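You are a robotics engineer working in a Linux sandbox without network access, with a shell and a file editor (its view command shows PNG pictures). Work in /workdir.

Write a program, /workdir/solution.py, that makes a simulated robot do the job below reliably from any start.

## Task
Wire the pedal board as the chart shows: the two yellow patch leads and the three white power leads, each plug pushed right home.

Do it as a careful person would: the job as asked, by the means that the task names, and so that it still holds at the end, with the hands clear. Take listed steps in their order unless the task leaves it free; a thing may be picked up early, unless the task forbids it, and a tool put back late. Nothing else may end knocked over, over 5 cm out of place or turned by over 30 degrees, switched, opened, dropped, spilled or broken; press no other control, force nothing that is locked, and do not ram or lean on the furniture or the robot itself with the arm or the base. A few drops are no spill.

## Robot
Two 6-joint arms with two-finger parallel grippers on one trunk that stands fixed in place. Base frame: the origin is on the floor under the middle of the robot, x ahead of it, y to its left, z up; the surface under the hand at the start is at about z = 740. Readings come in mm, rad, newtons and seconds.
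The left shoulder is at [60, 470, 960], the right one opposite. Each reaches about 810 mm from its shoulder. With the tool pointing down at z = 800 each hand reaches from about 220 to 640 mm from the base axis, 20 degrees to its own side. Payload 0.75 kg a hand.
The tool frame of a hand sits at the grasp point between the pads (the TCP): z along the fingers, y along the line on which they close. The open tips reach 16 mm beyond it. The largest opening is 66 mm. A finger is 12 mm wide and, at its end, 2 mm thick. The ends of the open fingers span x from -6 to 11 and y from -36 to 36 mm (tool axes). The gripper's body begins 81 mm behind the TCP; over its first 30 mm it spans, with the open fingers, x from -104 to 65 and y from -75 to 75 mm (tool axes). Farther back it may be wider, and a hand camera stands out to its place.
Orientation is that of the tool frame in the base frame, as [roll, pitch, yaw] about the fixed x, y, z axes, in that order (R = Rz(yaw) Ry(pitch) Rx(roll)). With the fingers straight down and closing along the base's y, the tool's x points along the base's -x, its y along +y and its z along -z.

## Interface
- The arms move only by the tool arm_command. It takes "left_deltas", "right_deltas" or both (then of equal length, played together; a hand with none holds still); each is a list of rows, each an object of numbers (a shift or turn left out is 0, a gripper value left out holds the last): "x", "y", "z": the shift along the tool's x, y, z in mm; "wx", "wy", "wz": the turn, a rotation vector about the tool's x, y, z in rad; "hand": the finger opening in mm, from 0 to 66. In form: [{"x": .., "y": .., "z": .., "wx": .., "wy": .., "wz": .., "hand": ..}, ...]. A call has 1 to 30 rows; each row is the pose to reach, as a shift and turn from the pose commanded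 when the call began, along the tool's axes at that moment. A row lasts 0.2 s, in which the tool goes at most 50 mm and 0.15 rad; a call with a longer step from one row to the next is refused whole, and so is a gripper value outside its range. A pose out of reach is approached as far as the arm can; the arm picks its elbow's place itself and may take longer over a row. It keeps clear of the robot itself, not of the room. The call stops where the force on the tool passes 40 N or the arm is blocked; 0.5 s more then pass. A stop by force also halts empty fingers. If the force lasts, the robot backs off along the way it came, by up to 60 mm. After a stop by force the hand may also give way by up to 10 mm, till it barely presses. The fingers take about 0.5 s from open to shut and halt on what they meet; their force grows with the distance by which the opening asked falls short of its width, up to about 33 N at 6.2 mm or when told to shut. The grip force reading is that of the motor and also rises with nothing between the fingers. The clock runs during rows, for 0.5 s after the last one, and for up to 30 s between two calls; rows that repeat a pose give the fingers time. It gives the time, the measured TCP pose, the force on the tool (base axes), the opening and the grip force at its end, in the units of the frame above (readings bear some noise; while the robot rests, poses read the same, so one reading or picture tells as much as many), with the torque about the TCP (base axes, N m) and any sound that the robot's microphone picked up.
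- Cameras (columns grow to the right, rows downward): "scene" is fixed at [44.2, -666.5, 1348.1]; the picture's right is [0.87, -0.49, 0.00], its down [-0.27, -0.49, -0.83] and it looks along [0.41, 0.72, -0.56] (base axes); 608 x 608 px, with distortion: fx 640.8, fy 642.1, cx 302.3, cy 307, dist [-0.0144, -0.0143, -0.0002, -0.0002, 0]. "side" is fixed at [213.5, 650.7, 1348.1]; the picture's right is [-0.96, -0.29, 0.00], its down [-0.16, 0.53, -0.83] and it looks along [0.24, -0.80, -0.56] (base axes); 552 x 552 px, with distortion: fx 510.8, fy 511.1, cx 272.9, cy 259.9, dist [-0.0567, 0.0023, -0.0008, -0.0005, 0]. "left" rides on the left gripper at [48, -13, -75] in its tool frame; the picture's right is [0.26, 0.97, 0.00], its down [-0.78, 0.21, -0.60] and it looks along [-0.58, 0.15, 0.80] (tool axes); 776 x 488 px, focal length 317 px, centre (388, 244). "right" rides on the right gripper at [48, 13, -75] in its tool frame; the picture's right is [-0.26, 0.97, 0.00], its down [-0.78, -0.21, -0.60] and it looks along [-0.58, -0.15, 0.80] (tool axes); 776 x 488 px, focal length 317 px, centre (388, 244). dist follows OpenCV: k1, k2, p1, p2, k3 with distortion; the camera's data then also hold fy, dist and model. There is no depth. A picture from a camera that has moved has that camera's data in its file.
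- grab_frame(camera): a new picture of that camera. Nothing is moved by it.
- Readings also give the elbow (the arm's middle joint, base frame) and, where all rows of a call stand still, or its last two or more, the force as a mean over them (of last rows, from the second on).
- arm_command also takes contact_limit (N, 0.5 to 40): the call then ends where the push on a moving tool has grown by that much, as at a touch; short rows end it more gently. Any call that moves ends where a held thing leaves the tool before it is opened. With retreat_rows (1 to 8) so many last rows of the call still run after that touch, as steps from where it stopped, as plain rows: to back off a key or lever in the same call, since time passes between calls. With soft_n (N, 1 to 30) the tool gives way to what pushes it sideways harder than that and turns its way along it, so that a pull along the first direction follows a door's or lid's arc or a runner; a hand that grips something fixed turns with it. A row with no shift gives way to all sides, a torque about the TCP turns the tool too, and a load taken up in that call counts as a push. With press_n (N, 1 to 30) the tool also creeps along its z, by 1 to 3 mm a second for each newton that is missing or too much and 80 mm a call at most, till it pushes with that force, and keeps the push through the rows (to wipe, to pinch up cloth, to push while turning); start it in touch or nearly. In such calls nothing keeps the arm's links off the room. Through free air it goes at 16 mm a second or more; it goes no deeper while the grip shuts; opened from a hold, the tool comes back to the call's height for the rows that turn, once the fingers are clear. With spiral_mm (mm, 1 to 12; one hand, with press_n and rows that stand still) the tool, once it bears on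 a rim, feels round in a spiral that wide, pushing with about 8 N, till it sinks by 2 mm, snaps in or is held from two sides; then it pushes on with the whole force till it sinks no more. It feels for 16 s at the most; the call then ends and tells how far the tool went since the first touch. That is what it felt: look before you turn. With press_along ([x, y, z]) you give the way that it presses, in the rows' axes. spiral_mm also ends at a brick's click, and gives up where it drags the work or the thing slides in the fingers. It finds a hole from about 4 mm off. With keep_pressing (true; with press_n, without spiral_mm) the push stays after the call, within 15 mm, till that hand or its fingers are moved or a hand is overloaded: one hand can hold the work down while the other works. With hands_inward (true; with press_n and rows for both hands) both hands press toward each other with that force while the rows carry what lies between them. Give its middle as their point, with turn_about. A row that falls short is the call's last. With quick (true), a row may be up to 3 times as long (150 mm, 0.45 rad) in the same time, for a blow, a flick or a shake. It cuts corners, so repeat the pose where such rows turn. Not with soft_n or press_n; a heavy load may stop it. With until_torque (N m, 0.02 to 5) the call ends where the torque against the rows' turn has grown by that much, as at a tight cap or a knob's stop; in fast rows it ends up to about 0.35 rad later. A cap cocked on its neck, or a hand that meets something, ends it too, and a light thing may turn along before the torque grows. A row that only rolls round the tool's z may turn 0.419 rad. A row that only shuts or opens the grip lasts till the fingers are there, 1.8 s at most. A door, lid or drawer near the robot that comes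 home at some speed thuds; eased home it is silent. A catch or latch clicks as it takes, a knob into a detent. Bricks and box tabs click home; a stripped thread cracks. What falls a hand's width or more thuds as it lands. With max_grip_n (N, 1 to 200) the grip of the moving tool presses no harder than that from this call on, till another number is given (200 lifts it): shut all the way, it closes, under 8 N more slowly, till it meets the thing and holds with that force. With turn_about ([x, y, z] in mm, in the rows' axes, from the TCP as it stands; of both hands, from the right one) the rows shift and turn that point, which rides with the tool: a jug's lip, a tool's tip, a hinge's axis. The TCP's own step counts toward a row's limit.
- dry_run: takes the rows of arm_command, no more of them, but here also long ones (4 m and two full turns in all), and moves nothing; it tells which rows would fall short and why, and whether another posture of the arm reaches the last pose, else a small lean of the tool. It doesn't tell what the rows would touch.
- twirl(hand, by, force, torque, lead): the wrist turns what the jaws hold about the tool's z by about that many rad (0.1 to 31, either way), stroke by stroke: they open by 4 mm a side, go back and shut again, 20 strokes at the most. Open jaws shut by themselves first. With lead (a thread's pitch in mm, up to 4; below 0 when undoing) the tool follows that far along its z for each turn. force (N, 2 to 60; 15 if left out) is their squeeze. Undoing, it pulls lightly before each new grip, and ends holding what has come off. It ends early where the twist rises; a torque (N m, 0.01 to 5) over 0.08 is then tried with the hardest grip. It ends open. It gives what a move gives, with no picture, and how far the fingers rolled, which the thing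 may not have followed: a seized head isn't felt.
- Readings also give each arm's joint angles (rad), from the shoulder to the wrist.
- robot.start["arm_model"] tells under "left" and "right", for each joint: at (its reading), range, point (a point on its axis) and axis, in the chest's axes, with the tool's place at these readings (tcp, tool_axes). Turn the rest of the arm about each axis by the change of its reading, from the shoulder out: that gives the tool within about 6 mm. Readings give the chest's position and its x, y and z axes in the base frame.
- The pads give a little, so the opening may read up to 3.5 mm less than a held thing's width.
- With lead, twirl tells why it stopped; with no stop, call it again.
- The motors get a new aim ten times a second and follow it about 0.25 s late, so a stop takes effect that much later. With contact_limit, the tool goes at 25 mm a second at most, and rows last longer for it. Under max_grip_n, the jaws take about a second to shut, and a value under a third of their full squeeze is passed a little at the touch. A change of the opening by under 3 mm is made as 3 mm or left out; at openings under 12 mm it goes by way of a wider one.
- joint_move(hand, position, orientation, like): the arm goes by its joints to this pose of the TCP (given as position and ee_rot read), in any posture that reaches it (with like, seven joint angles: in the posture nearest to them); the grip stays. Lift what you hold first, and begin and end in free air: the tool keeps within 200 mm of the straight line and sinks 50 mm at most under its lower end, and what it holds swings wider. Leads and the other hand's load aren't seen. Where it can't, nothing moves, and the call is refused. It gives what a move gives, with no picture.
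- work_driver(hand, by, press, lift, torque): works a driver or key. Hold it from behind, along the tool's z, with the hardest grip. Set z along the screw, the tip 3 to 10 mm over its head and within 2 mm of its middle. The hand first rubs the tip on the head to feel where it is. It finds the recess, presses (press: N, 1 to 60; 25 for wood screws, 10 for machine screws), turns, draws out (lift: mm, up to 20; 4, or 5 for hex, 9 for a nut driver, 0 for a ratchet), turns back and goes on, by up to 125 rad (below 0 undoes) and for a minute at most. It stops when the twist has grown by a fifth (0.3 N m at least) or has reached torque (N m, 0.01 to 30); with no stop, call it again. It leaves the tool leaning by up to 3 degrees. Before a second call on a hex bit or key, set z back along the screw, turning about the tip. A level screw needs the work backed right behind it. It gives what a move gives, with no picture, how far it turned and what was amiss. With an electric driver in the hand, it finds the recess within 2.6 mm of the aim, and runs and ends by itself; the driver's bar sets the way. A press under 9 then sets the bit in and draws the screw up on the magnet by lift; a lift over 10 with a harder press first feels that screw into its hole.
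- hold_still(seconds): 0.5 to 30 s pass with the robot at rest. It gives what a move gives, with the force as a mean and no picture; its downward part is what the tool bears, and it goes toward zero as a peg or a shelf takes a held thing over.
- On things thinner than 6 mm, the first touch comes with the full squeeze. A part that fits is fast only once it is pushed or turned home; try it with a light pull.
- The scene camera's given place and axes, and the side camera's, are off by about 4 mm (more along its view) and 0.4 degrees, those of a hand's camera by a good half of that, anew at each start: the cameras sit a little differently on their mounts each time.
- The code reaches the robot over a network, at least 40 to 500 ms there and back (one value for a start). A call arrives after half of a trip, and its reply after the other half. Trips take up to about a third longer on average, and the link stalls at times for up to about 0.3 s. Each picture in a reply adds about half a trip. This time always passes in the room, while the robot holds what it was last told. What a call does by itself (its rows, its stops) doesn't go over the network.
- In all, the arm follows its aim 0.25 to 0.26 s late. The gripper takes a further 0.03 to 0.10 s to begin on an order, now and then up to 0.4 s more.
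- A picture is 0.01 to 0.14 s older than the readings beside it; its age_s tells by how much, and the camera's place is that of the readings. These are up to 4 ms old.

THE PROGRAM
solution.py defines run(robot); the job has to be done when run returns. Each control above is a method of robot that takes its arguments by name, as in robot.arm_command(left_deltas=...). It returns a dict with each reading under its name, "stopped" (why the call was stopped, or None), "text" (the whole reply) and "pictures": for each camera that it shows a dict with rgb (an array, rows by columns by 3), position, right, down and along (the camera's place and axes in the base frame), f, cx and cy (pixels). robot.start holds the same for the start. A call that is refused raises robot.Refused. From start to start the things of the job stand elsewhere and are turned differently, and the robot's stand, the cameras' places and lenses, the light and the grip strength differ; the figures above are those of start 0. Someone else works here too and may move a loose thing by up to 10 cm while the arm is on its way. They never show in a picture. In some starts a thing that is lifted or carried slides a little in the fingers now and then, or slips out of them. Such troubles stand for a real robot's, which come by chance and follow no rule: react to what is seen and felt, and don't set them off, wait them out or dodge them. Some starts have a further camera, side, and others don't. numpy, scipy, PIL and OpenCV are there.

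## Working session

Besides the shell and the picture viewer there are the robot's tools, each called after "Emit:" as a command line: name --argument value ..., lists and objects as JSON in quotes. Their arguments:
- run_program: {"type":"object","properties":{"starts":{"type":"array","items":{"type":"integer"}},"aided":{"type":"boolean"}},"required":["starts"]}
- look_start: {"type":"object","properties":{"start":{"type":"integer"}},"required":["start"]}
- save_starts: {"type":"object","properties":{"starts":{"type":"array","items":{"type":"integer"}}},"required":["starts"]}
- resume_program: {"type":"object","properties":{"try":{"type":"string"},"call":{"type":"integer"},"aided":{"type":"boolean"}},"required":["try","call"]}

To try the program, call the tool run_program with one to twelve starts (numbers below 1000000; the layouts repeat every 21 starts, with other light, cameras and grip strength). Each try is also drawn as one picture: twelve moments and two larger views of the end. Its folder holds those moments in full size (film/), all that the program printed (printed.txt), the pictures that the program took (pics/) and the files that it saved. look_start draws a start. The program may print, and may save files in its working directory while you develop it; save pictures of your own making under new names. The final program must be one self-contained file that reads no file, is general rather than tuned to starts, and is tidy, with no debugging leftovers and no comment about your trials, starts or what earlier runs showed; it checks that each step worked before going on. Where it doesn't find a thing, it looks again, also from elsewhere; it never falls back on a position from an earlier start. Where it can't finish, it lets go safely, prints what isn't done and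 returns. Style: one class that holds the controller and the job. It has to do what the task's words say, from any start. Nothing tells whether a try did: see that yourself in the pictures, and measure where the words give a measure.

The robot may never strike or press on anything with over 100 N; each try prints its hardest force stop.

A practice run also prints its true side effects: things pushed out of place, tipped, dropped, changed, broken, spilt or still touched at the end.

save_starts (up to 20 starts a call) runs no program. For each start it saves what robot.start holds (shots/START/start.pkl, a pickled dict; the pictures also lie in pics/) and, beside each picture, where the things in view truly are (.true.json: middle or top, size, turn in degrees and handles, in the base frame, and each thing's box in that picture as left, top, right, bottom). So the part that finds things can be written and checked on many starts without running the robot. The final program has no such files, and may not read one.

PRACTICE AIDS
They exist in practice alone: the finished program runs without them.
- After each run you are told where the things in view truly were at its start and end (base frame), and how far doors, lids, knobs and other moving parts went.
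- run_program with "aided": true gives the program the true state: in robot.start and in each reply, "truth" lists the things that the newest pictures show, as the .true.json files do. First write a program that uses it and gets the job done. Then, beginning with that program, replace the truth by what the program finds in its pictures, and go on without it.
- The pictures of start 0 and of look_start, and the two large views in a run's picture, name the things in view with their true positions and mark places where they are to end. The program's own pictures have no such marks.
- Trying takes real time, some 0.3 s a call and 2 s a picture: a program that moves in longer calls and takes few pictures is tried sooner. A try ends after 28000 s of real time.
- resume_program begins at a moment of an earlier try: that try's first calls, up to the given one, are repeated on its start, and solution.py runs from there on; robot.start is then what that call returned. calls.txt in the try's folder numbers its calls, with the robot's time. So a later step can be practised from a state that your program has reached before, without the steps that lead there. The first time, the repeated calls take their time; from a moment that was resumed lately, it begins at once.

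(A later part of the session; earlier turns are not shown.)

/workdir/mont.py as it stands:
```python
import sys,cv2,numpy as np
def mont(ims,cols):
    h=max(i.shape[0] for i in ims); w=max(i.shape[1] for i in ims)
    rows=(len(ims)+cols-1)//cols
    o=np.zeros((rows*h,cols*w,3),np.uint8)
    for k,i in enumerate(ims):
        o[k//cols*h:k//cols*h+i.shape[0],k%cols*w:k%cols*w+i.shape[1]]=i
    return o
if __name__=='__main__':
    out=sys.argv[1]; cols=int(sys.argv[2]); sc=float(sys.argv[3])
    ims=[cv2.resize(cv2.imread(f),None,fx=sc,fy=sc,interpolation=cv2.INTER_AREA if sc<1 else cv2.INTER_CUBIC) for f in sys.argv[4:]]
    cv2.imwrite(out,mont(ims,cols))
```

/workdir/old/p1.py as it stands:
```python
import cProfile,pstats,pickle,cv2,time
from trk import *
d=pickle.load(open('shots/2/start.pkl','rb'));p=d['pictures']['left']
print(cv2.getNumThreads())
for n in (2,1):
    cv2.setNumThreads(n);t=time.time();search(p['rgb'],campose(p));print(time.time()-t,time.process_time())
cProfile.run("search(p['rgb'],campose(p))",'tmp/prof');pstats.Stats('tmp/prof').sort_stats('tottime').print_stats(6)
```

```bash
cd /workdir && sed -n 720,1075p job.py
```

```text
        best = np.inf, None, None
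        for cost, pose in sorted(spots, key=lambda spot: spot[0]):
            if cost < best[0]:
                there = self.grasp_costs(plug.kind, pose)
                carry = grasps + there + [.2, .1, 0, 0, 0, .2]
                best = min(best, (cost + carry.min() + (there + sockets).min(), pose, carry), key=lambda b: b[0])
        return best[1:]

    # ---------------------------------------------------------------- moving about

    def park(self, hand):
        home = inv(self.board()) @ self.posed([330, 400 * SIDE[hand], 980], 0)
        if norm(home[:3, 3] - self.tool(hand)[:3, 3]) > 60:
            self.sweep(hand, home, 90)

    def travel(self, hand, goal, level, opening=None, stride=40.):
        """Sweep to the goal with the other arm out of the way."""
        other = HANDS[hand == 'left']
        ends = [(self.board() @ pose)[1, 3] for pose in (self.tool(hand), goal)]
        if min(SIDE[hand] * (y - self.read_pose(other)[1, 3]) for y in ends) < 300:
            self.park(other)
        self.sweep(hand, goal, level, opening, stride)

    def sweep(self, hand, goal, level, opening=None, stride=45.):
        """Go up to this level at least, across and down to the goal.

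        The tool turns as it would with evenly moving joints, which keeps the wrist from straightening."""
        start, end = (shifted(pose, z=max(0, level - pose[2, 3])) for pose in (self.tool(hand), goal))
        first, last = self.posture(hand, start), self.posture(hand, end)
        path = [start]
        for t in np.linspace(0, 1, int(abs(last - first)[3:].max() / .2) + 2)[1:-1]:
            turn = (inv(self.board()) @ self.chain(hand, first + (last - first) * t)[0])[:3, :3]
            path.append(frame(turn, start[:3, 3] + (end[:3, 3] - start[:3, 3]) * t))
        self.go(hand, *path, end, goal, opening=opening, stride=stride)

    def press(self, hand, kind, force, lead=0.):
        """Square the held plug up where it is and load the joints so that it pushes with this force (N).

        The first joint is weak; past its limit the socket's wall takes a sideways share instead."""
        arm, plug, board = self.arms[hand], self.held(hand), self.board()
        error = self.state[LASTING[hand]] + self.state[PASSING[hand]]
        mouth = plug[:3, 3] - plug[:3, 0] * plug[0, 3]
        goal = board @ frame(rot(arm.roll * EX), np.r_[plug[0, 3] + lead, mouth[1:]]) @ inv(arm.hold)
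        q = self.inverse(hand, goal, arm.q + error)[0] - error
        jac, lever = self.chain(hand, q)[1], goal[:3, :3] @ (arm.hold[:3] @ [(TIP[kind] - plug[0, 3]) / 2, 0, 0, 1])
        ahead, aside = (jac.T @ np.r_[way, np.cross(lever, way)] / 1000 / STIFFNESS for way in board[:3, :2].T)
        limit = min(.12, 78 / norm(jac[:3, 0]))
        load = force * ahead - aside * (force * ahead[0] - np.clip(force * ahead[0], -limit, limit)) / aside[0]
        way = np.linalg.solve(jac, np.r_[board[:3, 0], 0, 0, 0])
        lag = np.r_[np.where(way > 0, arm.lag[1], arm.lag[0])[:3], arm.lag.mean(0)[3:]]
        aim, arm.aim = arm.aim, q + lag + load
        return self.play(hand, [self.chain(hand, aim + (arm.aim - aim) * t)[0] for t in (.5, 1, 1)])

    # ---------------------------------------------------------------- finding the work

    def prepare(self):
        """Calibrate both cameras on the fingers and on the board."""
        for hand, arm in self.arms.items():
            for x, y in ((None, None), (380, 130), (340, 230), (330, 60), (420, 200)):
                if x is not None and not arm.sighted:
                    self.travel(hand, inv(self.board()) @ self.posed([x, y * SIDE[hand], 990], 0), 150)
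                if not arm.sighted:
                    rgb = self.look(hand)
                    self.fit_fingers(hand, rgb)
                    self.find_board(hand, rgb)
            if not arm.sighted:
                raise Setback('the pedal board was not found')

    def survey(self, x, y, kinds):
        """Look down on this place of the table; measures the seated plugs and gives the loose ones of these kinds."""
        hand = HANDS[int((self.board() @ [x, y, 0, 1])[1] < 0)]
        self.travel(hand, self.reachable(hand, self.posed([x, y, 140], 0)), 100, 66)
        rgb = self.look(hand, 6)
        camera, images = self.camera(hand), {kind: self.plug_colour(rgb, kind) for kind in WIRING}
        for plug in self.plugs:
            if plug.seated and self.arms[hand].fixed and abs(plug.pose[1] - camera[1, 3]) < 130:
                self.see_seated(camera, images[plug.kind], plug)
        return [plug for kind in kinds for plug in self.find_plugs(camera, images[kind], kind)]

    def find_leads(self):
        found = []
        for k, (x, y) in enumerate(VIEWS):
            found = self.distinct(found + self.survey(x, y, WIRING))
            leads, mismatches = zip(*(self.pair(kind, found) for kind in WIRING))
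            if k >= 3 and max(mismatches) < 15:
                break
        if None in leads:
            raise Setback('not all plugs were found')
        for kind, some in zip(WIRING, leads):
            self.assign(kind, some)

    def locate(self, kind):
        """Find the loose plugs of this kind that may have moved, and tell which is which."""
        known, found, views = self.loose(kind), [], list(VIEWS)

        def cost(old, new):
            if new is None:
                return 12
            turn = norm(self.heading(old.pose[3]) - self.heading(new.pose[3]))
            way = norm(old.pose[:2] - new.pose[:2]) + 20 * turn
            return np.log1p((way / old.slack) ** 2) + 25 * max(0, .85 - new.share)

        doubtful, matched = [plug for plug in known if plug.slack > STILL], known
        for k in range(8):
            if not doubtful:
                break
            x, y = self.plug_middle(doubtful[0].pose)[:2]
            view = (min(x - 40, -100), y) if k == 0 else min(views, key=lambda v: abs(v[1] - y) + abs(v[0] - x + 40) / 2)
            views = [other for other in views if other != view]
            found = self.distinct(found + self.survey(*view, [kind]))
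            options = found + [None] * len(known)
            matched = [options[i] for i in linear_sum_assignment([[cost(a, b) for b in options] for a in known])[1]]
            stirred = [new or old for old, new in zip(known, matched)
                       if old.slack > STILL or new and norm(new.pose[:2] - old.pose[:2]) > 15]
            doubtful = [old for old, new in zip(known, matched) if (new is None or new.share < .8 and k < 2)
                        and any(norm(old.pose[:2] - other.pose[:2]) < 150 + old.slack for other in stirred)]
        for old, new in zip(known, matched):
            if new is not None:
                old.pose, old.slack = new.pose, STILL

    def inspect(self):
        """Measure afresh how every seated plug sits."""
        seated = [plug for plug in self.plugs if plug.seated]
        for plug in seated:
            plug.gap = None
        for x, aside in ((-110, 20), (-150, -20), (-150, 60), (-80, -50)):
            for plug in sorted(seated, key=lambda plug: plug.pose[1]):
                if plug.gap is None:
                    self.survey(x, plug.pose[1] + aside, [])

    # ---------------------------------------------------------------- handling a plug

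    def held(self, hand):
        return self.tool(hand) @ self.arms[hand].hold

    def check_grip(self, hand, kind):
        if abs(self.reading[hand + '_grip_width'] - (2 * RADIUS[kind] - 1.7)) > 1.2:
            raise Setback('the fingers do not hold the plug alone')

    def see_hold(self, hand, kind, rgb):
        """Measure how the plug sits between the fingers."""
        arm = self.arms[hand]
        self.check_grip(hand, kind)
        upright = self.posed([0, 0, 0], arm.tilt)
        plug = upright @ arm.hold
        guess = np.array([plug[0, 3], 0, plug[2, 3], 0, np.arcsin(plug[2, 0])])
        pose, share = self.fit_plug(upright @ self.mount(hand), self.plug_colour(rgb, kind), kind, guess,
                                    [3, .3, 3, .006, .1], (12, 8, 4, 2))
        if share < .5 or abs(pose[4]) > .25:
            raise Setback('the plug sits badly in the fingers')
        arm.hold = inv(upright) @ self.plug_frame(pose)

    def pick(self, hand, plug, tilt, roll=0.):
        """Close the fingers round a plug that lies on the table or sits in its socket."""
        kind, arm, level = plug.kind, self.arms[hand], TABLE + RADIUS[plug.kind]
        arm.tilt, arm.roll = tilt, roll
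        self.travel(hand, self.grasp_pose(kind, plug.pose, tilt, 55, roll), 70, 2 * RADIUS[kind] + 8)
        for up in (20, 6):
            rgb = self.look(hand)
            pose, share = self.fit_plug(self.camera(hand), self.plug_colour(rgb, kind), kind, plug.pose,
                                        [3, 3, 1.5, .1, .05], (12, 12, 6, 3, 2))
            if share < .55:
                raise Setback('the plug is not where it was')
            plug.pose = pose if self.plug_middle(pose)[2] > level + 2.5 else np.r_[pose[:2], level, pose[3], 0]
            self.go(hand, self.grasp_pose(kind, plug.pose, tilt, up, roll), stride=12)
        goal = self.grasp_pose(kind, plug.pose, tilt, -.5, roll)
        for _ in range(3):
            self.go(hand, goal, stride=10, insist=True)
            miss = (inv(self.plug_frame(plug.pose)) @ (self.tool(hand) - goal))[:3, 3]
            if (abs(miss) < [2.5, 2, 1.5]).all():
                break
        self.grip(hand, 0, 3)
        self.check_grip(hand, kind)
        arm.plug, arm.hold = plug, inv(self.grasp_pose(kind, np.zeros(5), tilt))

    def draw_back(self, hand, way, up=0.):
        """Pull the held plug back along its own length."""
        self.go(hand, shifted(self.tool(hand), *(up * EZ - way * self.held(hand)[:3, 0])), stride=12)

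    def lay(self, hand, plug, pose):
        """Put the held plug down on the table."""
        arm = self.arms[hand]
        goal, arm.roll = self.grasp_pose(plug.kind, pose, arm.tilt, 1.5), 0.
        level = min(45, goal[2, 3] + norm(goal[:2, 3] - self.tool(hand)[:2, 3]))
        self.travel(hand, shifted(goal, z=10), level, stride=20)
        self.go(hand, goal, stride=6)
        plug.pose = pose
        self.release(hand)

    def release(self, hand):
        arm = self.arms[hand]
        arm.plug = arm.hold = None
        self.grip(hand, min(66, max(20, self.reading[hand + '_grip_width'] + 9)))
        here = self.tool(hand)
        self.go(hand, shifted(here, *rot(arm.roll * EX)[:, 2] * max(0, 60 - here[2, 3])), stride=20)

    def push(self, hand, plug, force):
        """Push along the plug, harder whenever it stops, until it snaps home; False if it does not enter."""
        kind, self.snapped = plug.kind, False
        gap = -self.held(hand)[0, 3]
        for _ in range(26):
            before, entered = gap, gap < TIP[kind] - 3
            moving = self.press(hand, kind, force, entered * (3.5 if gap > 14 else 1.5))
            gap = -self.held(hand)[0, 3]
            if self.snapped:
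                self.press(hand, kind, min(force, 18), 1.)
            if self.snapped or not moving or gap < -4 or force >= PROBE[kind] and gap > TIP[kind] - 3:
                break
            if before - gap < (2 if force < 25 else .7) or force < 10:
                force += 3
            if force > (31 if TIP[kind] - 6 > gap > 1 else 22):
                break
        self.press(hand, kind, 0)
        return self.snapped or gap < TIP[kind] - 3

    def make_fast(self, hand, plug):
        """Unless it has snapped in, see how far the held plug stands out and push again; True once it is home."""
        for _ in range(2):
            if self.snapped:
                break
            self.doubt_board(1.5)
            self.see_hold(hand, plug.kind, self.look(hand))
            gap = FLUSH - self.held(hand)[0, 3]
            if not .5 < gap < TIP[plug.kind] - 3:
                return gap <= .5
            self.push(hand, plug, 13)
        return self.snapped

    def tip_at(self, hand, x, y=0., z=0.):
        """Tool pose that brings the tip of the held plug to this place before its socket."""
        arm = self.arms[hand]
        return frame(rot(arm.roll * EX), [x - TIP[arm.plug.kind], SOCKETS[arm.plug.socket] + y, z]) @ inv(arm.hold)

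    def insert(self, hand, plug):
        """Aim the held plug at its socket and push it home."""
        for y, z in AIMS:
            self.go(hand, self.tip_at(hand, -12, y, z), self.tip_at(hand, -9, y, z), stride=10)
            self.see_hold(hand, plug.kind, self.look(hand))
            for x in (-5, -2, .5):
                self.go(hand, self.tip_at(hand, x, y, z), stride=5, insist=x < 0)
            if self.push(hand, plug, 4) and self.make_fast(hand, plug):
                return
            self.draw_back(hand, self.held(hand)[0, 3] + TIP[plug.kind] + 5)
        raise Setback('the plug does not go into its socket')

    def best_roll(self, hand, plug, tilt):
        return ROLLS[self.seat_costs(hand, plug.kind, plug.socket, tilt).argmin()]

    def leave_seated(self, hand, plug):
        plug.seated, plug.pose, plug.gap = True, self.home(plug), None
        self.release(hand)

    def wire(self, plug):
        """Take the plug to its socket, or to a place from where an arm can."""
        if plug.slack > STILL:
            raise Setback('the plug is not to be seen')
        grasps, sockets = self.grasp_costs(plug.kind, plug.pose), self.socket_costs(plug.kind, plug.socket)
        costs, stage = grasps + sockets, None
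        if costs.min() > sockets.min() + RELAY:
            spot, carry = self.staging(plug, grasps, sockets)
            if spot is not None:
                stage, costs = spot, carry
        if np.isinf(costs.min()):
            raise Setback('the plug is out of reach')
        side, k = np.unravel_index(costs.argmin(), costs.shape)
        hand = HANDS[side]
        plug.slack, plug.partner.slack = 30, 60
        self.pick(hand, plug, TILTS[k])
        self.draw_back(hand, TIP[plug.kind] + 3, 5)
        if stage is not None:
            return self.lay(hand, plug, stage)
        self.arms[hand].roll = self.best_roll(hand, plug, TILTS[k])
        self.travel(hand, self.tip_at(hand, -15, 0, 30), 45, stride=20)
        self.see_hold(hand, plug.kind, self.look(hand, 3))
        self.insert(hand, plug)
        self.leave_seated(hand, plug)

    def reseat(self, plug):
        """Take hold of a plug that stands out of its socket and push it home."""
        costs = self.socket_costs(plug.kind, plug.socket)
        side, k = np.unravel_index(costs.argmin(), costs.shape)
        hand, plug.pose = HANDS[side], self.home(plug) + [FLUSH - (plug.gap or 0), 0, 0, 0, 0]
        try:
            self.pick(hand, plug, TILTS[k], self.best_roll(hand, plug, TILTS[k]))
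        except Setback:
            if plug.gap is None:
                plug.seated, plug.slack, plug.pose = False, 80, np.r_[-60, plug.pose[1], TABLE, 0, 0]
            raise
        plug.seated = self.snapped = False
        if not self.make_fast(hand, plug):
            self.draw_back(hand, self.held(hand)[0, 3] + TIP[plug.kind] + 5)
            self.insert(hand, plug)
        self.leave_seated(hand, plug)

    def put_down(self, hand):
        """Lay the held plug on a free place of the table."""
        arm = self.arms[hand]
        plug, arm.plug, here = arm.plug, None, self.held(hand)
        plug.slack, plug.pose = 80, np.r_[min(-50, here[0, 3]), here[1, 3], TABLE + RADIUS[plug.kind], 0, 0]
        if self.reading[hand + '_grip_width'] > 5:
            self.draw_back(hand, max(0, here[0, 3] + TIP[plug.kind] + 25))
            grasps = np.full((len(HANDS), len(TILTS)), np.inf)
            grasps[HANDS.index(hand), abs(TILTS - arm.tilt).argmin()] = 0
            spot = self.staging(plug, grasps, self.socket_costs(plug.kind, plug.socket))[0]
            self.lay(hand, plug, plug.pose if spot is None else spot)

    def recover(self):
        """Put down whatever is held and lift the hands."""
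        for hand, arm in self.arms.items():
            if arm.plug is not None:
                self.put_down(hand)
            if arm.hold is not None or self.tool(hand)[2, 3] < 45:
                self.release(hand)
            if not arm.anchored:
                self.anchor(hand)

    def undone(self):
        return [plug for plug in self.plugs if not plug.seated or plug.gap is None or plug.gap > 1.1]

    def advance(self):
        """Do the next step of the job; False when nothing is left to do."""
        self.recover()
        if not self.plugs:
            self.prepare()
            self.find_leads()
        for kind in WIRING:
            self.locate(kind)
        if not self.loose():
            self.inspect()
        if not self.undone():
            return False
        plug = self.next_plug() if self.loose() else min(self.undone(), key=lambda plug: plug.turns)
        plug.turns += 1
        self.reseat(plug) if plug.seated else self.wire(plug)
        return True

    def attempt(self, step, *arguments):
        """Carry out a step; None if it met with a setback."""
        try:
            return step(*arguments)
        except (Setback, self.robot.Refused) as why:
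            print('Setback:', why)
            return None

    def run(self):
        for _ in range(STEPS):
            if self.attempt(self.advance) is False:
                break
        for _ in range(2):
            self.attempt(self.recover)
            for hand in HANDS:
                self.attempt(self.park, hand)
        if not self.plugs:
            print('Not done: the board or its leads were not found.')
        for plug in self.undone():
            print(f'Not done: the {plug.kind} plug of {plug.socket} is not known to be home.')
```

```bash
cd /workdir && cat dev.py ov.sh rp.py ed.py lg.py v.py; ls runs
```

```text
# ======================= development harness =======================
import pickle, time, os, traceback, sys, builtins
np.set_printoptions(linewidth=200, suppress=True, precision=1)
LOG = open('log.txt', 'w')
def print(*a): builtins.print(*a, file=LOG, flush=True)
f = lambda v, n=1: '[' + ' '.join(f'{x:.{n}f}' for x in v) + ']'
class Proxy:
    def __init__(self, robot):
        self.r = robot; self.start = robot.start; self.Refused = robot.Refused; self.log = []; self.n = 0; self.top = 0
    def __getattr__(self, name):
        def call(**kw):
            out = getattr(self.r, name)(**kw); self.n += 1
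            self.log.append((self.n, name, kw if name != 'arm_command' else list(kw), {k: v for k, v in out.items() if k not in ('pictures', 'text')}))
            if out.get('stopped'): print('! STOP', self.n, out['stopped'])
            for l in out.get('text', '').split('\n'):
                if (not l.startswith(('left', 'right', 'chest', 't:', 'taken', 'stop', 'stops')) or 'reach' in l or ' hand' in l) and 'stops so far' not in l and l.strip() != 'heard: snap' and l.strip(): print('! TEXT', self.n, l[:200])
            return out
        return call
class Dev(PedalBoardWirer):
    def look(self, hand, *a, **k):
        before = self.tool(hand); B = PedalBoardWirer.look
        try: self.rgb = B(self, hand, *a, **k)
        finally:
            d = twist(before, self.tool(hand))
            print(f'    look {self.robot.n} {hand} m={self.matches} tcp', f(self.tool(hand)[:3, 3]), 'corr', f(d[:3]), f(d[3:] * 1000, 0), 'board', f(self.state[:3]), round(self.state[3] * 1000, 1))
            self.robot.log[-1][3]['est'] = dict(hand=hand, camera=self.camera(hand), tool=self.tool(hand), state=self.state.copy(), mount=self.mount(hand), width=self.reading[hand + '_grip_width'], board=self.board(), tilt=self.arms[hand].tilt)
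        return self.rgb
    def find_board(self, hand, rgb):
        ok = super().find_board(hand, rgb); print('  find_board', self.robot.n, hand, ok, f(self.state[:3]), round(self.state[3] * 1000, 1)); return ok
    def fit_fingers(self, hand, rgb):
        share = super().fit_fingers(hand, rgb); print('  fingers', hand, round(share, 2), f(self.state[MOUNT[hand]][:3]), f(self.state[MOUNT[hand]][3:] * 1000)); return share
    def fit_plug(self, camera, image, kind, guess, spread, reaches, *a, **k):
        out = super().fit_plug(camera, image, kind, guess, spread, reaches, *a, **k); pose, share = out[:2]
        if reaches[0] > 8:
            uv, n = self.plug_outline(camera, kind, pose[:3], self.heading(pose[3], pose[4]))
            c = np.int32(np.clip(uv.mean(0), [110, 110], [665, 377]))
            I = cv2.resize(self.rgb[c[1] - 110:c[1] + 110, c[0] - 110:c[0] + 110, ::-1], None, fx=2, fy=2, interpolation=cv2.INTER_CUBIC)
            for u in (uv - c + 110.5) * 2 - .5: cv2.circle(I, np.int32(u * 16), 18, (0, 0, 255), -1, cv2.LINE_AA, 4)
            I = np.ascontiguousarray(I[::-1, ::-1]); cv2.putText(I, f'{self.robot.n} {share:.2f}', (5, 25), 0, .9, (0, 255, 0), 2)
            cv2.imwrite(f'fit{self.robot.n:03d}.jpg', I)
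            print('     fit', kind, f(pose[:3]), f(np.degrees(pose[3:])), round(share, 2))
        return out
    def survey(self, *a):
        P = super().survey(*a); print('     seen', *[f'{p.kind[0]}{f([p.pose[0], p.pose[1], np.degrees(p.pose[3])], 0)}{p.share:.2f}/{p.score:.0f}' for p in self.distinct(P)], '| gaps', *[f'{p.kind[0]}{SOCKETS[p.socket]:.0f}:{p.gap:.1f}' for p in self.plugs if p.seated and p.gap is not None]); return P
    def find_leads(self):
        super().find_leads()
        for p in self.plugs: print('  plan', p.kind, f([p.pose[0], p.pose[1], np.degrees(p.pose[3])], 0), p.socket, SOCKETS[p.socket])
    def wire(self, plug):
        self.cur = plug; print(f'WIRE {self.robot.n} {plug.socket} {SOCKETS[plug.socket]} real {time.time() - T0:.0f}')
        return super().wire(plug)
    def attempt(self, step, *a):
        def inner():
            try: return step(*a)
            except (Setback, self.robot.Refused) as e:
                print('! SETBACK', self.robot.n, [fr.name for fr in traceback.extract_tb(e.__traceback__)][1:][-5:]); raise
        return super().attempt(inner)
    def next_plug(self):
        self.save(str(self.robot.n)); print('  loose', *[f'{p.kind[0]}{f([p.pose[0], p.pose[1], np.degrees(p.pose[3])], 0)}>{SOCKETS[p.socket]:.0f}' + '?' * int(p.slack > STILL) for p in self.loose()])
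        return super().next_plug()
    def inspect(self):
        self.save(str(self.robot.n)); super().inspect(); print('INSPECT', self.robot.n, *[f'{p.kind[0]}{SOCKETS[p.socket]:.0f}:{p.gap if p.gap is None else round(p.gap, 1)}' for p in self.plugs])
    def reseat(self, plug):
        self.cur = plug; print(f'RESEAT {self.robot.n} {plug.socket} {plug.gap}')
        return super().reseat(plug)
    def go(self, hand, *goals, **k):
        arm = self.arms[hand]; q0 = arm.q; super().go(hand, *goals, **k)
        self.robot.log[-1][3]['go'] = dict(hand=hand, q0=q0, q=arm.q, command=arm.command, aim=self.inverse(hand, arm.command, arm.q)[0], way=arm.way, miss=twist(goals[-1], self.tool(hand)), lag=arm.lag.copy(), tool=self.tool(hand))
    def pick(self, hand, plug, tilt, *a):
        print(f' PICK {self.robot.n} {hand} tilt {np.degrees(tilt):.0f} at', f([plug.pose[0], plug.pose[1], np.degrees(plug.pose[3])], 0))
        try: super().pick(hand, plug, tilt, *a)
        finally: self.show(hand, f'   picked {self.tool(hand)[2, 3] - self.grasp_pose(plug.kind, plug.pose, tilt)[2, 3]:.1f}')
    def lay(self, hand, plug, pose, *a):
        print(f' LAY {self.robot.n}', f(pose)); super().lay(hand, plug, pose, *a)
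    def push(self, hand, plug, *a, **k):
        self.show(hand, '      at  ', True); n = self.robot.n
        ok = super().push(hand, plug, *a, **k); self.show(hand, f' PUSH {ok} snap {self.snapped} n {self.robot.n - n} max {self.peak_force} roll {np.degrees(self.arms[hand].roll):.0f} q {f(self.arms[hand].q, 2)}', True); self.peak_force = 0; return ok
    def make_fast(self, hand, plug):
        ok = super().make_fast(hand, plug)
        if not self.snapped: print(f' FAST {self.robot.n} {ok}')
        return ok
    peak_force = 0
    def press(self, hand, kind, force, *a, **k):
        self.peak_force = max(self.peak_force, force)
        ok = super().press(hand, kind, force, *a, **k); self.show(hand, f'      F {force:2.0f}' + ' SNAP' * self.snapped, True); return ok
    def save(self, name):
        d = {k: v for k, v in self.__dict__.items() if k not in ('robot', 'rgb', 'landmarks')}
        d['reading'] = {k: v for k, v in d['reading'].items() if k != 'pictures'}
        pickle.dump(d, open(f'ck_{name}.pkl', 'wb'))
    @classmethod
    def load(cls, robot, run, n):
        j = cls.__new__(cls); j.__dict__.update(pickle.load(open(f'/workdir/runs/{run}/ck_{n}.pkl', 'rb'))); j.robot = robot; robot.n = n
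        j.landmarks = j.draw_landmarks()
        return j
    def show(self, hand, tag='', tip=False):
        r = self.reading; arm = self.arms[hand]
        P = self.held(hand) @ frame(place=[TIP[self.cur.kind], 0, 0]) if tip else self.tool(hand)
        print(tag, self.robot.n, f(P[:3, 3] - ([0, SOCKETS[self.cur.socket], 0] if tip else 0)), f(np.degrees([P[1, 0], P[2, 0]])) if tip else '', 'F', f(self.board()[:3, :3].T @ r[hand + '_contact_force']), 'w', r[hand + '_grip_width'], r[hand + '_grasp_force'])
def run(robot):
    global T0
    p = Proxy(robot); T0 = time.time()
    try: experiment(p)
    except Exception: print(traceback.format_exc())
    pickle.dump(p.log, open('log.pkl', 'wb')); print('END real', round(time.time() - T0), 'calls', p.n)
def experiment(robot):
    Dev(robot).run()
#!/bin/bash
# ov.sh run
for d in $(ls -d runs/$1_start* | sort -t t -k3 -n); do echo "== $d $(grep -c '^WIRE' $d/log.txt) wires, $(grep -c 'PUSH False' $d/log.txt) misses, $(grep -c ' LAY' $d/log.txt) lays; $(grep END $d/log.txt)"; grep -E '^! |^Setback|^Not done|RESEAT|FAST|Traceback|Error' $d/log.txt | cut -c1-170 | head -${2:-8}; grep INSPECT $d/log.txt | tail -1; done
import pickle,glob,numpy as np,cv2,os,json
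np.set_printoptions(linewidth=200,suppress=True,precision=2)
def looks(run,s=None):
    run=glob.glob(f'/workdir/runs/{run:03d}_start{"*" if s is None else s}')[0]
    log=pickle.load(open(run+'/log.pkl','rb'));files=[f for f in sorted(glob.glob(run+'/pics/*.png'),key=lambda f:int(os.path.basename(f).split('_')[0])) if not os.path.basename(f).startswith('000')]
    G=[l for l in log if l[1]=='grab_frame'];files=files[-len(G):]
    return {l[0]:dict(l[3].get('est',{}),file=f,truth=l[3].get('truth'),cam=l[2]['camera']) for l,f in zip(G,files)}
def rgb(l): return np.ascontiguousarray(cv2.imread(l['file'])[...,::-1])
def blank(cls,s=0):
    class R: start=pickle.load(open(f'/workdir/shots/{s}/start.pkl','rb'))
    return cls(R())
class Ed:
    def __init__(s,f='job.py'): s.f=f; s.s=open(f).read()
    def rep(s,a,b):
        assert s.s.count(a)==1,(s.s.count(a),a)
        s.s=s.s.replace(a,b)
    def between(s,a,b,new):
        assert s.s.count(a)==1,(s.s.count(a),a)
        i=s.s.index(a); j=s.s.index(b,i+1) if b else len(s.s); s.s=s.s[:i]+new+s.s[j:]
    def save(s): open(s.f,'w').write(s.s)
import sys,glob
from rp import *
from job import *
def load(run,s): return pickle.load(open(f'/workdir/runs/{run:03d}_start{s}/log.pkl','rb'))
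if __name__=='__main__':
    run,s,a,b=map(int,sys.argv[1:5])
    for n,name,kw,r in load(run,s):
        if a<=n<=b:
            if name=='grab_frame': print(n,'look');continue
            h=kw[0].split('_')[0] if name=='arm_command' else 'left'
            g=r.get('go',{})
            print(n,h,r['t'],np.array(r[h+'_position']),'q',np.array(r[h+'_joint angles']),'F',r[h+'_contact_force'],*( ['cmd',g['command'][:3,3].round(),'aim',g['aim']] if g else []),{k:v for k,v in r.items() if not k.startswith(('left','right','chest','t','go')) and v})
import sys
from rp import *
from mont import mont
# v.py run start cols scale n n n
L=looks(int(sys.argv[1]),int(sys.argv[2]));ims=[];sc=float(sys.argv[4])
for n in sys.argv[5:]:
    n=min(L,key=lambda k:abs(k-int(n)))
    I=cv2.resize(cv2.imread(L[n]['file'])[::-1,::-1],None,fx=sc,fy=sc,interpolation=cv2.INTER_AREA if sc<1 else cv2.INTER_CUBIC);cv2.putText(I,str(n),(5,25),0,.9,(0,255,0),2);ims.append(I)
cv2.imwrite('tmp/m.png',mont(ims,int(sys.argv[3])))
003_start0
004_start21
005_start2
006_start0
007_start0
008_start0
009_start0
010_start0
011_start0
012_start0
013_start0
014_start0
015_start0
016_start0
017_start0
018_start0
019_start0
020_start0
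020_start19
020_start4
020_start9
021_start1
021_start10
021_start14
021_start16
021_start17
021_start18
021_start19
021_start3
021_start4
021_start5
021_start6
021_start9
```

```bash
cd /workdir && ./ov.sh 021 6; cat p1.py; cat a10.py
```

```text
== runs/021_start1 10 wires, 0 misses, 0 lays; END real 1574 calls 302
INSPECT 301 y-105:-0.4 y-155:-0.1 y155:0.0 y-25:0.2 w195:0.3 w105:0.1 w25:0.4 w-65:0.5 w65:0.3 w-195:0.2
== runs/021_start3 10 wires, 0 misses, 0 lays; END real 1575 calls 306
INSPECT 305 y155:-0.0 y-25:-0.2 y-105:-0.3 y-155:0.0 w195:0.3 w105:0.2 w25:0.3 w-65:0.5 w65:0.2 w-195:0.1
== runs/021_start4 12 wires, 0 misses, 2 lays; END real 1707 calls 344
! SETBACK 142 ['advance', 'wire', 'wire', 'see_hold']
Setback: the plug sits badly in the fingers
INSPECT 343 y-105:-0.1 y-155:-0.1 y155:0.0 y-25:-0.4 w65:0.2 w-195:0.2 w25:0.2 w-65:0.2 w195:0.1 w105:0.0
== runs/021_start5 11 wires, 0 misses, 1 lays; END real 1735 calls 326
INSPECT 325 y-105:-0.4 y-155:-0.0 y155:0.0 y-25:-0.3 w25:0.2 w-65:0.4 w195:0.3 w105:0.2 w65:0.1 w-195:-0.0
== runs/021_start6 14 wires, 1 misses, 2 lays; END real 2098 calls 401
! SETBACK 208 ['wire', 'wire', 'pick', 'pick', 'check_grip']
Setback: the fingers do not hold the plug alone
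! STOP 217 stopped in row 4 (left hand): the force on the tool passed its limit at 48 N (the readings are from after the stop); the commanded pose is now the measured one
! TEXT 217 stopped in row 4 (left hand): the force on the tool passed its limit at 48 N (the readings are from after the stop); the commanded pose is now the measured one
! SETBACK 217 ['wire', 'pick', 'pick', 'go', 'go']
Setback: stopped in row 4 (left hand): the force on the tool passed its limit at 48 N (the readings are from after the stop); the commanded pose is now the measured one
INSPECT 400 y-105:-0.3 y-155:0.0 y155:0.4 y-25:-0.5 w25:0.4 w-65:0.3 w65:0.3 w-195:0.1 w195:0.4 w105:0.2
== runs/021_start9 11 wires, 0 misses, 1 lays; END real 1744 calls 322
INSPECT 321 y-105:-0.3 y-155:0.0 y155:0.1 y-25:-0.1 w195:0.4 w105:0.4 w25:0.3 w-65:0.4 w65:0.3 w-195:0.2
== runs/021_start10 11 wires, 0 misses, 1 lays; END real 1797 calls 322
INSPECT 321 y-105:-0.0 y-155:0.0 y155:-0.1 y-25:-0.2 w65:0.1 w-195:0.2 w195:0.1 w105:0.2 w25:0.4 w-65:0.3
== runs/021_start14 36 wires, 0 misses, 1 lays; END real 1895 calls 343
! SETBACK 254 ['advance', 'wire', 'wire', 'pick', 'pick']
Setback: the plug is not where it was
! SETBACK 260 ['advance', 'wire', 'wire', 'pick', 'pick']
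Setback: the plug is not where it was
! SETBACK 266 ['advance', 'wire', 'wire', 'pick', 'pick']
Setback: the plug is not where it was
== runs/021_start16 11 wires, 0 misses, 0 lays; END real 1902 calls 363
! SETBACK 114 ['advance', 'wire', 'wire', 'pick', 'pick']
Setback: the plug is not where it was
RESEAT 319 POWER 18 V 2.113523302432597
 FAST 338 False
! TEXT 339 heard: pop
INSPECT 362 y-105:-0.1 y-155:-0.0 y155:0.1 y-25:0.1 w25:0.4 w-65:0.3 w65:0.4 w-195:0.5 w195:0.3 w105:0.2
== runs/021_start17 35 wires, 1 misses, 1 lays; END real 2892 calls 695
! SETBACK 246 ['advance', 'wire', 'wire', 'pick', 'pick']
Setback: the plug is not where it was
! SETBACK 299 ['advance', 'wire', 'wire', 'see_hold']
Setback: the plug sits badly in the fingers
! TEXT 303 right hand out of reach, approached as far as the arm can: row 1 (row 1: the arm can't take that pose from this posture; short by 0.0 mm and 0.07 rad)
! SETBACK 304 ['lay', 'lay', 'release', 'go', 'go']
== runs/021_start18 11 wires, 0 misses, 0 lays; END real 1907 calls 323
! SETBACK 204 ['advance', 'wire', 'wire', 'pick', 'pick']
Setback: the plug is not where it was
INSPECT 322 y155:-0.0 y-25:-0.2 y-105:-0.0 y-155:0.2 w65:0.1 w-195:0.6 w25:0.2 w-65:0.6 w195:0.4 w105:0.6
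== runs/021_start19 11 wires, 0 misses, 1 lays; END real 1802 calls 324
INSPECT 323 y155:0.0 y-25:-0.4 y-105:-0.2 y-155:-0.1 w195:0.4 w105:0.5 w25:0.2 w-65:0.5 w65:0.1 w-195:0.2
import re,glob,pickle,numpy as np
np.set_printoptions(linewidth=200,suppress=True,precision=2)
PART={155:-25,-105:-155,195:105,65:-195,25:-65};PART.update({v:k for k,v in PART.items()})
D=[]
for d in sorted(glob.glob('runs/02[0-9]_start*')):
    prev=None;cur=None;bad=False
    for l in open(d+'/log.txt'):
        if l.startswith('  loose'):
            S={int(t):np.array([float(x),float(y),(float(h)+180)%360-180]) for k,x,y,h,t in re.findall(r'([wy])\[(-?\d+) (-?\d+) (-?\d+)\]>(-?\d+)(?!\?|\d)',l)}
            if prev and cur is not None and not bad and cur not in S and cur in prev and PART[cur] in prev and PART[cur] in S:
                D.append((d[5:],cur,prev[cur],prev[PART[cur]],S[PART[cur]]))
            prev=S;bad=False
        if l.startswith('WIRE'): cur=int(float(l.split(' real')[0].split()[-1]))
        if l.startswith((' LAY','! SET')): bad=True
pickle.dump(D,open('tmp/p1.pkl','wb'))
for n,t,a,b,c in D:
    s=np.sign(t-PART[t])  # mirror: the moved plug is the left one
    print(n.ljust(12),str(t).rjust(5),'move',np.array([-a[0],s*(t-a[1]),-s*a[2]]),'b rel',np.array([b[0]-a[0],s*(b[1]-a[1]),s*b[2]]),'db',np.array([c[0]-b[0],s*(c[1]-b[1]),s*(c[2]-b[2])]),'after',np.array([c[0],s*(c[1]-t),s*c[2]]))
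from rp import *
from job import *
import time
L=pickle.load(open('tmp/lay.pkl','rb'))
for s in range(21):
    j=blank(PedalBoardWirer);B,P=L[s];R=rot(EZ*np.radians(B[2]))[:2,:2]
    j.state[:4]=[B[0]-530,B[1]-40,0,np.radians(B[2])]
    F=[]
    for k,c,y in P:
        k='white' if k[0]=='w' else 'yellow';yaw=np.radians(y-B[2]);m=(np.array(c[:2])-B[:2])@R
        F.append(SimpleNamespace(kind=k,share=1,pose=np.r_[m+(12.5+1 if k=='white' else 13)*j.heading(yaw)[:2],TABLE+RADIUS[k],yaw,0]))
    t=time.time()
    for k in WIRING: j.assign(k,j.pair(k,F)[0])
    out=[]
    while j.loose():
        p=j.next_plug();g,c=j.grasp_costs(p.kind,p.pose),j.socket_costs(p.kind,p.socket);T=g+c
        h,k=np.unravel_index(T.argmin(),T.shape);r=j.seat_costs(HANDS[h],p.kind,p.socket,TILTS[k]).argmin()
        cov=max([j.crowding(j.course(o.pose,o.partner.pose),p.pose) for o in j.plugs if o.seated and o is not p.partner]+[0])
        txt=f'{p.kind[0]}{p.pose[1]:.0f}>{SOCKETS[p.socket]:.0f}'
        if T.min()>c.min()+RELAY:
            sp,_=j.staging(p,g,c);txt+=f'RELAY({T.min():.1f}){None if sp is None else sp[:2]}'
        else: txt+=f'{"LR"[h]}{k}{np.degrees(ROLLS[r]):+.0f}'+(f'/{T.min():.1f}' if T.min()>1 else '')
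        out.append(txt+(f'!{cov:.1f}' if cov>.1 else ''));p.seated=True;p.pose=j.home(p)
    print(s,f'{time.time()-t:.1f}s',*out)
```

```bash
cd /workdir && grep -vE '^      F|^    look|^     fit|^      at' runs/021_start17/log.txt | cut -c1-200 | head -130
```

```text
  fingers left 0.9 [1.4 -2.2 -1.7] [0.2 0.2 0.5]
  find_board 3 left True [1.5 -41.9 1.3] -70.6
  fingers right 0.94 [2.0 1.6 0.2] [-0.3 1.6 -1.0]
  find_board 4 right True [0.3 -45.0 0.8] -68.8
     seen w[-80 225 353]1.00/175 y[-130 125 344]0.98/173 w[-74 273 353]0.98/169 w[-56 -36 5]0.98/157 y[-171 466 93]0.68/76 | gaps
     seen w[-80 225 353]0.93/184 y[-130 125 344]1.00/157 y[-143 78 344]1.00/147 w[-74 273 354]0.98/147 y[-124 -121 331]0.91/151 w[-41 387 7]0.73/138 w[-77 380 278]0.61/88 | gaps
     seen w[-56 -37 5]0.98/156 w[-40 -83 9]1.00/149 w[-30 -166 340]1.00/148 y[-161 -161 331]0.93/133 y[-126 -121 330]0.91/130 | gaps
     seen w[-30 -166 340]1.00/153 w[-57 -36 5]0.98/139 y[-127 -121 329]1.00/135 w[-47 -212 340]0.98/133 | gaps
  find_board 16 right False [0.0 -50.5 -1.5] -53.7
     seen w[-30 -167 341]0.95/181 w[-41 -83 10]0.98/173 w[-47 -212 340]0.95/153 | gaps
     seen w[-40 -83 9]0.95/160 w[-30 -166 340]0.98/153 w[-56 -37 5]0.93/152 w[-47 -211 339]1.00/130 w[-43 -414 176]0.75/89 | gaps
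     seen w[-40 -83 9]0.98/156 w[-56 -37 5]1.00/146 w[-47 -211 339]0.95/142 y[-125 -121 330]0.91/131 w[-44 -417 176]0.70/89 | gaps
     seen w[-39 -82 9]0.95/160 w[-55 -36 4]0.95/158 w[-74 272 353]1.00/143 w[-80 224 353]0.95/150 w[-48 467 98]0.61/107 | gaps
  find_board 25 left False [0.2 -51.9 -0.2] -53.2
     seen w[-80 225 353]0.98/144 w[-74 273 352]0.98/134 | gaps
     seen y[-130 125 344]1.00/168 w[-80 225 353]0.98/170 w[-74 273 354]1.00/153 y[-143 79 344]0.77/150 w[-36 420 60]0.61/162 w[-162 351 271]0.61/63 | gaps
     seen y[-130 125 344]1.00/165 w[-40 -83 9]1.00/161 w[-29 -167 340]1.00/155 w[-74 272 353]0.95/159 y[-144 79 343]0.93/159 w[-56 -37 5]1.00/139 y[-161 -160 332]0.98/142 y[-125 -121 330]0.64/112 | ga
     seen w[-40 -83 9]1.00/170 y[-162 -161 329]1.00/162 w[-47 -212 340]1.00/155 w[-29 -167 340]1.00/150 y[-126 -121 329]0.98/151 y[-144 79 344]1.00/141 | gaps
  plan yellow [-126 -121 329] CHORUS OUT -105.0
  plan yellow [-162 -161 329] DELAY IN -155.0
  plan yellow [-130 125 344] FUZZ OUT 155.0
  plan yellow [-144 79 343] CHORUS IN -25.0
  plan white [-74 273 353] FUZZ 9 V 195.0
  plan white [-80 225 353] POWER 9 V 105.0
  plan white [-56 -36 5] POWER 18 V 25.0
  plan white [-40 -83 9] CHORUS 18 V -65.0
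  plan white [-30 -167 341] POWER 12 V 65.0
  plan white [-47 -212 340] DELAY 12 V -195.0
  loose y[-126 -121 329]>-105 y[-162 -161 329]>-155 y[-130 125 344]>155 y[-144 79 343]>-25 w[-74 273 353]>195 w[-80 225 353]>105 w[-56 -36 5]>25 w[-40 -83 9]>-65 w[-30 -167 341]>65 w[-47 -212 340]>-19
WIRE 32 POWER 18 V 25.0 real 190
 PICK 32 right tilt 40 at [-56 -36 5]
   picked -0.2 39 [-74.9 -37.9 -28.6]  F [-2.2 -3.1 2.1] w 9.6 24.2
 PUSH True snap True n 8 max 16 roll 10 q [0.97 1.01 0.96 -0.75 0.76 1.51] 55 [9.4 -0.3 -0.1] [0.1 0.2] F [1.5 3.9 2.7] w 9.6 23.9
     seen w[-22 -80 11]1.00/161 w[-28 -169 345]0.98/158 w[-51 -212 339]0.98/147 w[-45 -417 177]0.64/97 | gaps
  loose y[-126 -121 329]>-105 y[-162 -161 329]>-155 y[-130 125 344]>155 y[-144 79 343]>-25 w[-74 273 353]>195 w[-80 225 353]>105 w[-22 -80 11]>-65 w[-28 -169 345]>65 w[-51 -212 339]>-195
WIRE 59 CHORUS 18 V -65.0 real 299
 PICK 59 right tilt 40 at [-22 -80 11]
   picked 0.2 66 [-40.1 -83.1 -28.2]  F [-3.6 -3.5 4.4] w 9.6 24.2
 PUSH True snap True n 7 max 13 roll 0 q [0.91 0.83 1.32 -0.86 0.73 1.52] 81 [10.0 -0.2 -0.6] [0.1 -0.0] F [-5.3 -2.8 3.0] w 9.6 23.8
  loose y[-126 -121 329]>-105 y[-162 -161 329]>-155 y[-130 125 344]>155 y[-144 79 343]>-25 w[-74 273 353]>195 w[-80 225 353]>105 w[-28 -169 345]>65 w[-51 -212 339]>-195
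WIRE 83 CHORUS IN -25.0 real 418
 PICK 83 left tilt 40 at [-144 79 343]
   picked -0.7 91 [-159.7 84.3 -29.1]  F [-1.8 4.3 6.5] w 12.6 24.4
 PUSH True snap True n 14 max 25 roll -10 q [0.95 1.07 0.84 -0.59 0.80 1.30] 113 [31.4 0.3 -0.0] [0.3 -0.2] F [-3.5 2.8 1.7] w 12.9 24.1
     seen y[-129 140 67]1.00/159 y[-99 -104 316]0.82/170 y[-163 343 268]0.61/71 | gaps
     seen y[-153 -147 303]1.00/173 | gaps
  loose y[-99 -104 316]>-105 y[-153 -147 303]>-155 y[-129 140 67]>155 w[-74 273 353]>195 w[-80 225 353]>105 w[-28 -169 345]>65 w[-51 -212 339]>-195
WIRE 120 FUZZ OUT 155.0 real 604
 PICK 120 left tilt 40 at [-129 140 67]
   picked 0.6 128 [-135.6 123.9 -27.8]  F [-0.7 -0.1 8.1] w 12.9 23.2
 PUSH False snap False n 4 max 10 roll 0 q [0.80 0.65 1.71 -1.11 0.54 1.68] 140 [3.5 0.4 -0.1] [-0.1 0.1] F [-3.0 2.1 0.4] w 12.9 23.7
 PUSH True snap False n 14 max 28 roll 0 q [0.76 0.69 1.62 -1.05 0.53 1.59] 160 [30.4 0.2 0.5] [0.2 0.1] F [-7.6 4.8 4.4] w 12.9 24.4
 PUSH True snap True n 3 max 13 roll 0 q [0.76 0.70 1.62 -1.11 0.52 1.65] 164 [31.0 0.7 -0.2] [0.6 0.1] F [-9.1 4.2 5.0] w 12.9 23.8
  loose y[-99 -104 316]>-105 y[-153 -147 303]>-155 w[-74 273 353]>195 w[-80 225 353]>105 w[-28 -169 345]>65 w[-51 -212 339]>-195
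WIRE 166 POWER 9 V 105.0 real 840
 PICK 166 left tilt 40 at [-80 225 353]
   picked 0.0 173 [-100.6 225.6 -28.4]  F [-2.6 1.9 3.2] w 9.6 24.0
 PUSH True snap True n 7 max 16 roll 0 q [0.82 0.78 1.40 -0.81 0.65 1.38] 188 [8.8 0.0 0.4] [0.2 -0.2] F [-5.0 4.4 3.9] w 9.6 23.8
  find_board 192 left False [-0.4 -51.7 3.3] -54.8
     seen w[-73 282 39]1.00/158 w[-96 452 187]0.61/114 w[-38 375 7]0.61/105 w[-48 457 6]0.61/105 | gaps
  loose y[-99 -104 316]>-105 y[-153 -147 303]>-155 w[-73 282 39]>195 w[-28 -169 345]>65 w[-51 -212 339]>-195
WIRE 192 FUZZ 9 V 195.0 real 971
 PICK 192 left tilt 40 at [-73 282 39]
   picked -0.1 199 [-85.8 269.0 -28.5]  F [-2.2 2.5 3.9] w 9.6 24.2
 PUSH True snap True n 8 max 19 roll 0 q [0.68 0.63 1.72 -1.04 0.47 1.53] 215 [9.2 0.2 0.3] [0.0 -0.2] F [-6.6 5.1 4.6] w 9.6 24.3
  loose y[-99 -104 316]>-105 y[-153 -147 303]>-155 w[-28 -169 345]>65 w[-51 -212 339]>-195
WIRE 217 POWER 12 V 65.0 real 1113
 PICK 217 right tilt 40 at [-28 -169 345]
   picked 0.5 224 [-39.0 -167.0 -27.9]  F [-2.7 -4.7 3.3] w 9.2 24.4
 PUSH True snap True n 7 max 16 roll 20 q [0.98 1.08 0.84 -0.72 0.67 1.59] 240 [8.5 -0.4 -0.3] [0.3 0.1] F [-2.1 -5.4 1.6] w 9.2 23.6
     seen w[-56 -220 310]0.93/168 w[-13 67 182]0.70/93 | gaps
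  loose y[-99 -104 316]>-105 y[-153 -147 303]>-155 w[-56 -220 310]>-195
WIRE 244 DELAY IN -155.0 real 1289
 PICK 244 right tilt 40 at [-153 -147 303]
   picked 56.8 246 [-162.8 -131.7 28.4]  F [0.7 0.0 2.0] w 21.8 0.1
! SETBACK 246 ['advance', 'wire', 'wire', 'pick', 'pick']
Setback: the plug is not where it was
     seen y[-131 -114 301]0.98/136 y[-79 -41 299]0.82/132 | gaps y-25:0.1 w-65:0.2
  loose y[-79 -41 299]>-105 y[-131 -114 301]>-155 w[-56 -220 310]>-195
WIRE 250 DELAY IN -155.0 real 1319
 PICK 250 right tilt 40 at [-131 -114 301]
   picked 2.1 259 [-140.7 -97.1 -26.3]  F [-4.5 -3.9 11.8] w 12.6 23.4
 PUSH True snap True n 14 max 22 roll 0 q [0.80 0.65 1.72 -1.21 0.54 1.83] 281 [32.0 -1.0 -0.2] [-0.5 0.0] F [-4.4 -3.4 4.0] w 12.6 23.6
     seen y[-64 17 26]0.77/115 | gaps y-25:0.0 w25:0.3 w-65:0.3
     seen y[-64 17 26]0.84/107 | gaps y-25:-0.0 w25:0.2 w-65:0.3
  loose y[-64 17 26]>-105 w[-56 -220 310]>-195
WIRE 287 CHORUS OUT -105.0 real 1550
 PICK 287 right tilt 40 at [-64 17 26]
   picked 3.1 296 [-77.0 9.0 -25.3]  F [2.4 1.6 7.3] w 12.9 24.1
! SETBACK 299 ['advance', 'wire', 'wire', 'see_hold']
Setback: the plug sits badly in the fingers
 LAY 300 [-70.0 -110.0 -39.0 0.2 0.0]
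! TEXT 303 right hand out of reach, approached as far as the arm can: row 1 (row 1: the arm can't take that pose from this posture; short by 0.0 mm and 0.07 rad)
! SETBACK 304 ['lay', 'lay', 'release', 'go', 'go']
Setback: the arm did not get there
     seen | gaps y-155:-0.3 y-25:-0.0 w25:0.2 w-65:0.2
     seen | gaps y-155:-0.1 y-25:-0.0 w25:0.2 w-65:0.2
     seen | gaps y-155:-0.1 y-25:0.2 w25:0.2 w-65:0.2
     seen | gaps y-155:-0.3 y-25:0.2 w25:0.2 w-65:0.2
     seen | gaps y-155:-0.1 y-25:0.2 w25:0.2 w-65:0.2
     seen | gaps y-155:-0.1 y-25:0.2 w25:0.5 w-65:0.4
     seen | gaps y-155:-0.1 y-25:-0.4 w105:-0.4 w25:0.4 w-65:0.1 w65:1.1
  find_board 323 right False [0.0 -51.2 3.2] -55.5
     seen | gaps y-155:-0.1 y-25:-0.4 w105:-0.4 w25:0.4 w-65:0.1 w65:1.1
  loose y[-70 -110 13]>-105? w[-56 -220 310]>-195
WIRE 323 CHORUS OUT -105.0 real 1855
! SETBACK 323 ['advance', 'wire', 'wire']
Setback: the plug is not to be seen
     seen | gaps y-155:-0.2 y-25:-0.4 w105:-0.4 w25:0.4 w-65:0.2 w65:1.1
     seen | gaps y-155:-0.2 y-25:-0.4 w105:-0.4 w25:0.4 w-65:0.2 w65:1.1
     seen | gaps y-155:-0.2 y-25:0.0 w105:-0.4 w25:0.4 w-65:0.2 w65:1.1
     seen | gaps y-155:-0.6 y-25:0.0 w105:-0.4 w25:0.4 w-65:0.2 w65:1.1
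     seen | gaps y-155:-0.2 y-25:0.0 w105:-0.4 w25:0.4 w-65:0.2 w65:1.1
     seen | gaps y-155:-0.2 y-25:0.1 w105:-0.4 w25:0.5 w-65:0.4 w65:1.1
     seen y[-168 341 268]0.64/73 | gaps y-155:-0.2 y-25:-0.1 w105:-0.3 w25:0.2 w-65:0.2 w65:1.1
  loose y[-168 341 268]>-105 w[-56 -220 310]>-195
WIRE 338 CHORUS OUT -105.0 real 1910
 PICK 338 left tilt 10 at [-168 341 268]
   picked 56.7 340 [-167.2 356.8 27.9]  F [1.9 0.1 1.6] w 21.8 0.2
! SETBACK 340 ['advance', 'wire', 'wire', 'pick', 'pick']
Setback: the plug is not where it was
  find_board 344 left False [-0.1 -51.4 3.2] -56.3
     seen | gaps y-155:-0.2 y-25:-0.1 w105:-0.3 w25:0.2 w-65:0.2 w65:1.1
  find_board 346 left False [-0.1 -51.4 3.2] -56.3
     seen | gaps y-155:-0.2 y-25:-0.1 w105:-0.3 w25:0.2 w-65:0.2 w65:1.1
     seen y[-167 341 270]0.61/74 | gaps y-155:-0.2 y155:-0.1 y-25:-0.1 w195:0.0 w105:-0.3 w25:0.2 w-65:0.2 w65:1.1
  loose y[-167 341 270]>-105 w[-56 -220 310]>-195
WIRE 348 DELAY 12 V -195.0 real 1959
 PICK 348 right tilt 40 at [-56 -220 310]
   picked 53.5 350 [-69.2 -207.1 25.1]  F [-0.3 0.4 1.9] w 19.2 0.0
```

```bash
cd /workdir && python v.py 21 17 2 1 31 119 243 249 283 309 && ls runs/021_start17 | grep -v fit | head -60; ls runs/021_start17/film
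```

```text
calls.txt
ck_120.pkl
ck_166.pkl
ck_192.pkl
ck_217.pkl
ck_244.pkl
ck_250.pkl
ck_287.pkl
ck_32.pkl
ck_323.pkl
ck_338.pkl
ck_348.pkl
ck_354.pkl
ck_378.pkl
ck_388.pkl
ck_410.pkl
ck_417.pkl
ck_427.pkl
ck_448.pkl
ck_466.pkl
ck_484.pkl
ck_502.pkl
ck_509.pkl
ck_530.pkl
ck_537.pkl
ck_558.pkl
ck_576.pkl
ck_59.pkl
ck_594.pkl
ck_601.pkl
ck_622.pkl
ck_640.pkl
ck_658.pkl
ck_676.pkl
ck_694.pkl
ck_83.pkl
film
film.png
log.pkl
log.txt
pics
printed.txt
solution.py
00_0s.png
01_38s.png
02_94s.png
03_133s.png
04_193s.png
05_304s.png
06_419s.png
07_655s.png
08_771s.png
09_904s.png
10_1117s.png
11_1299s.png
```

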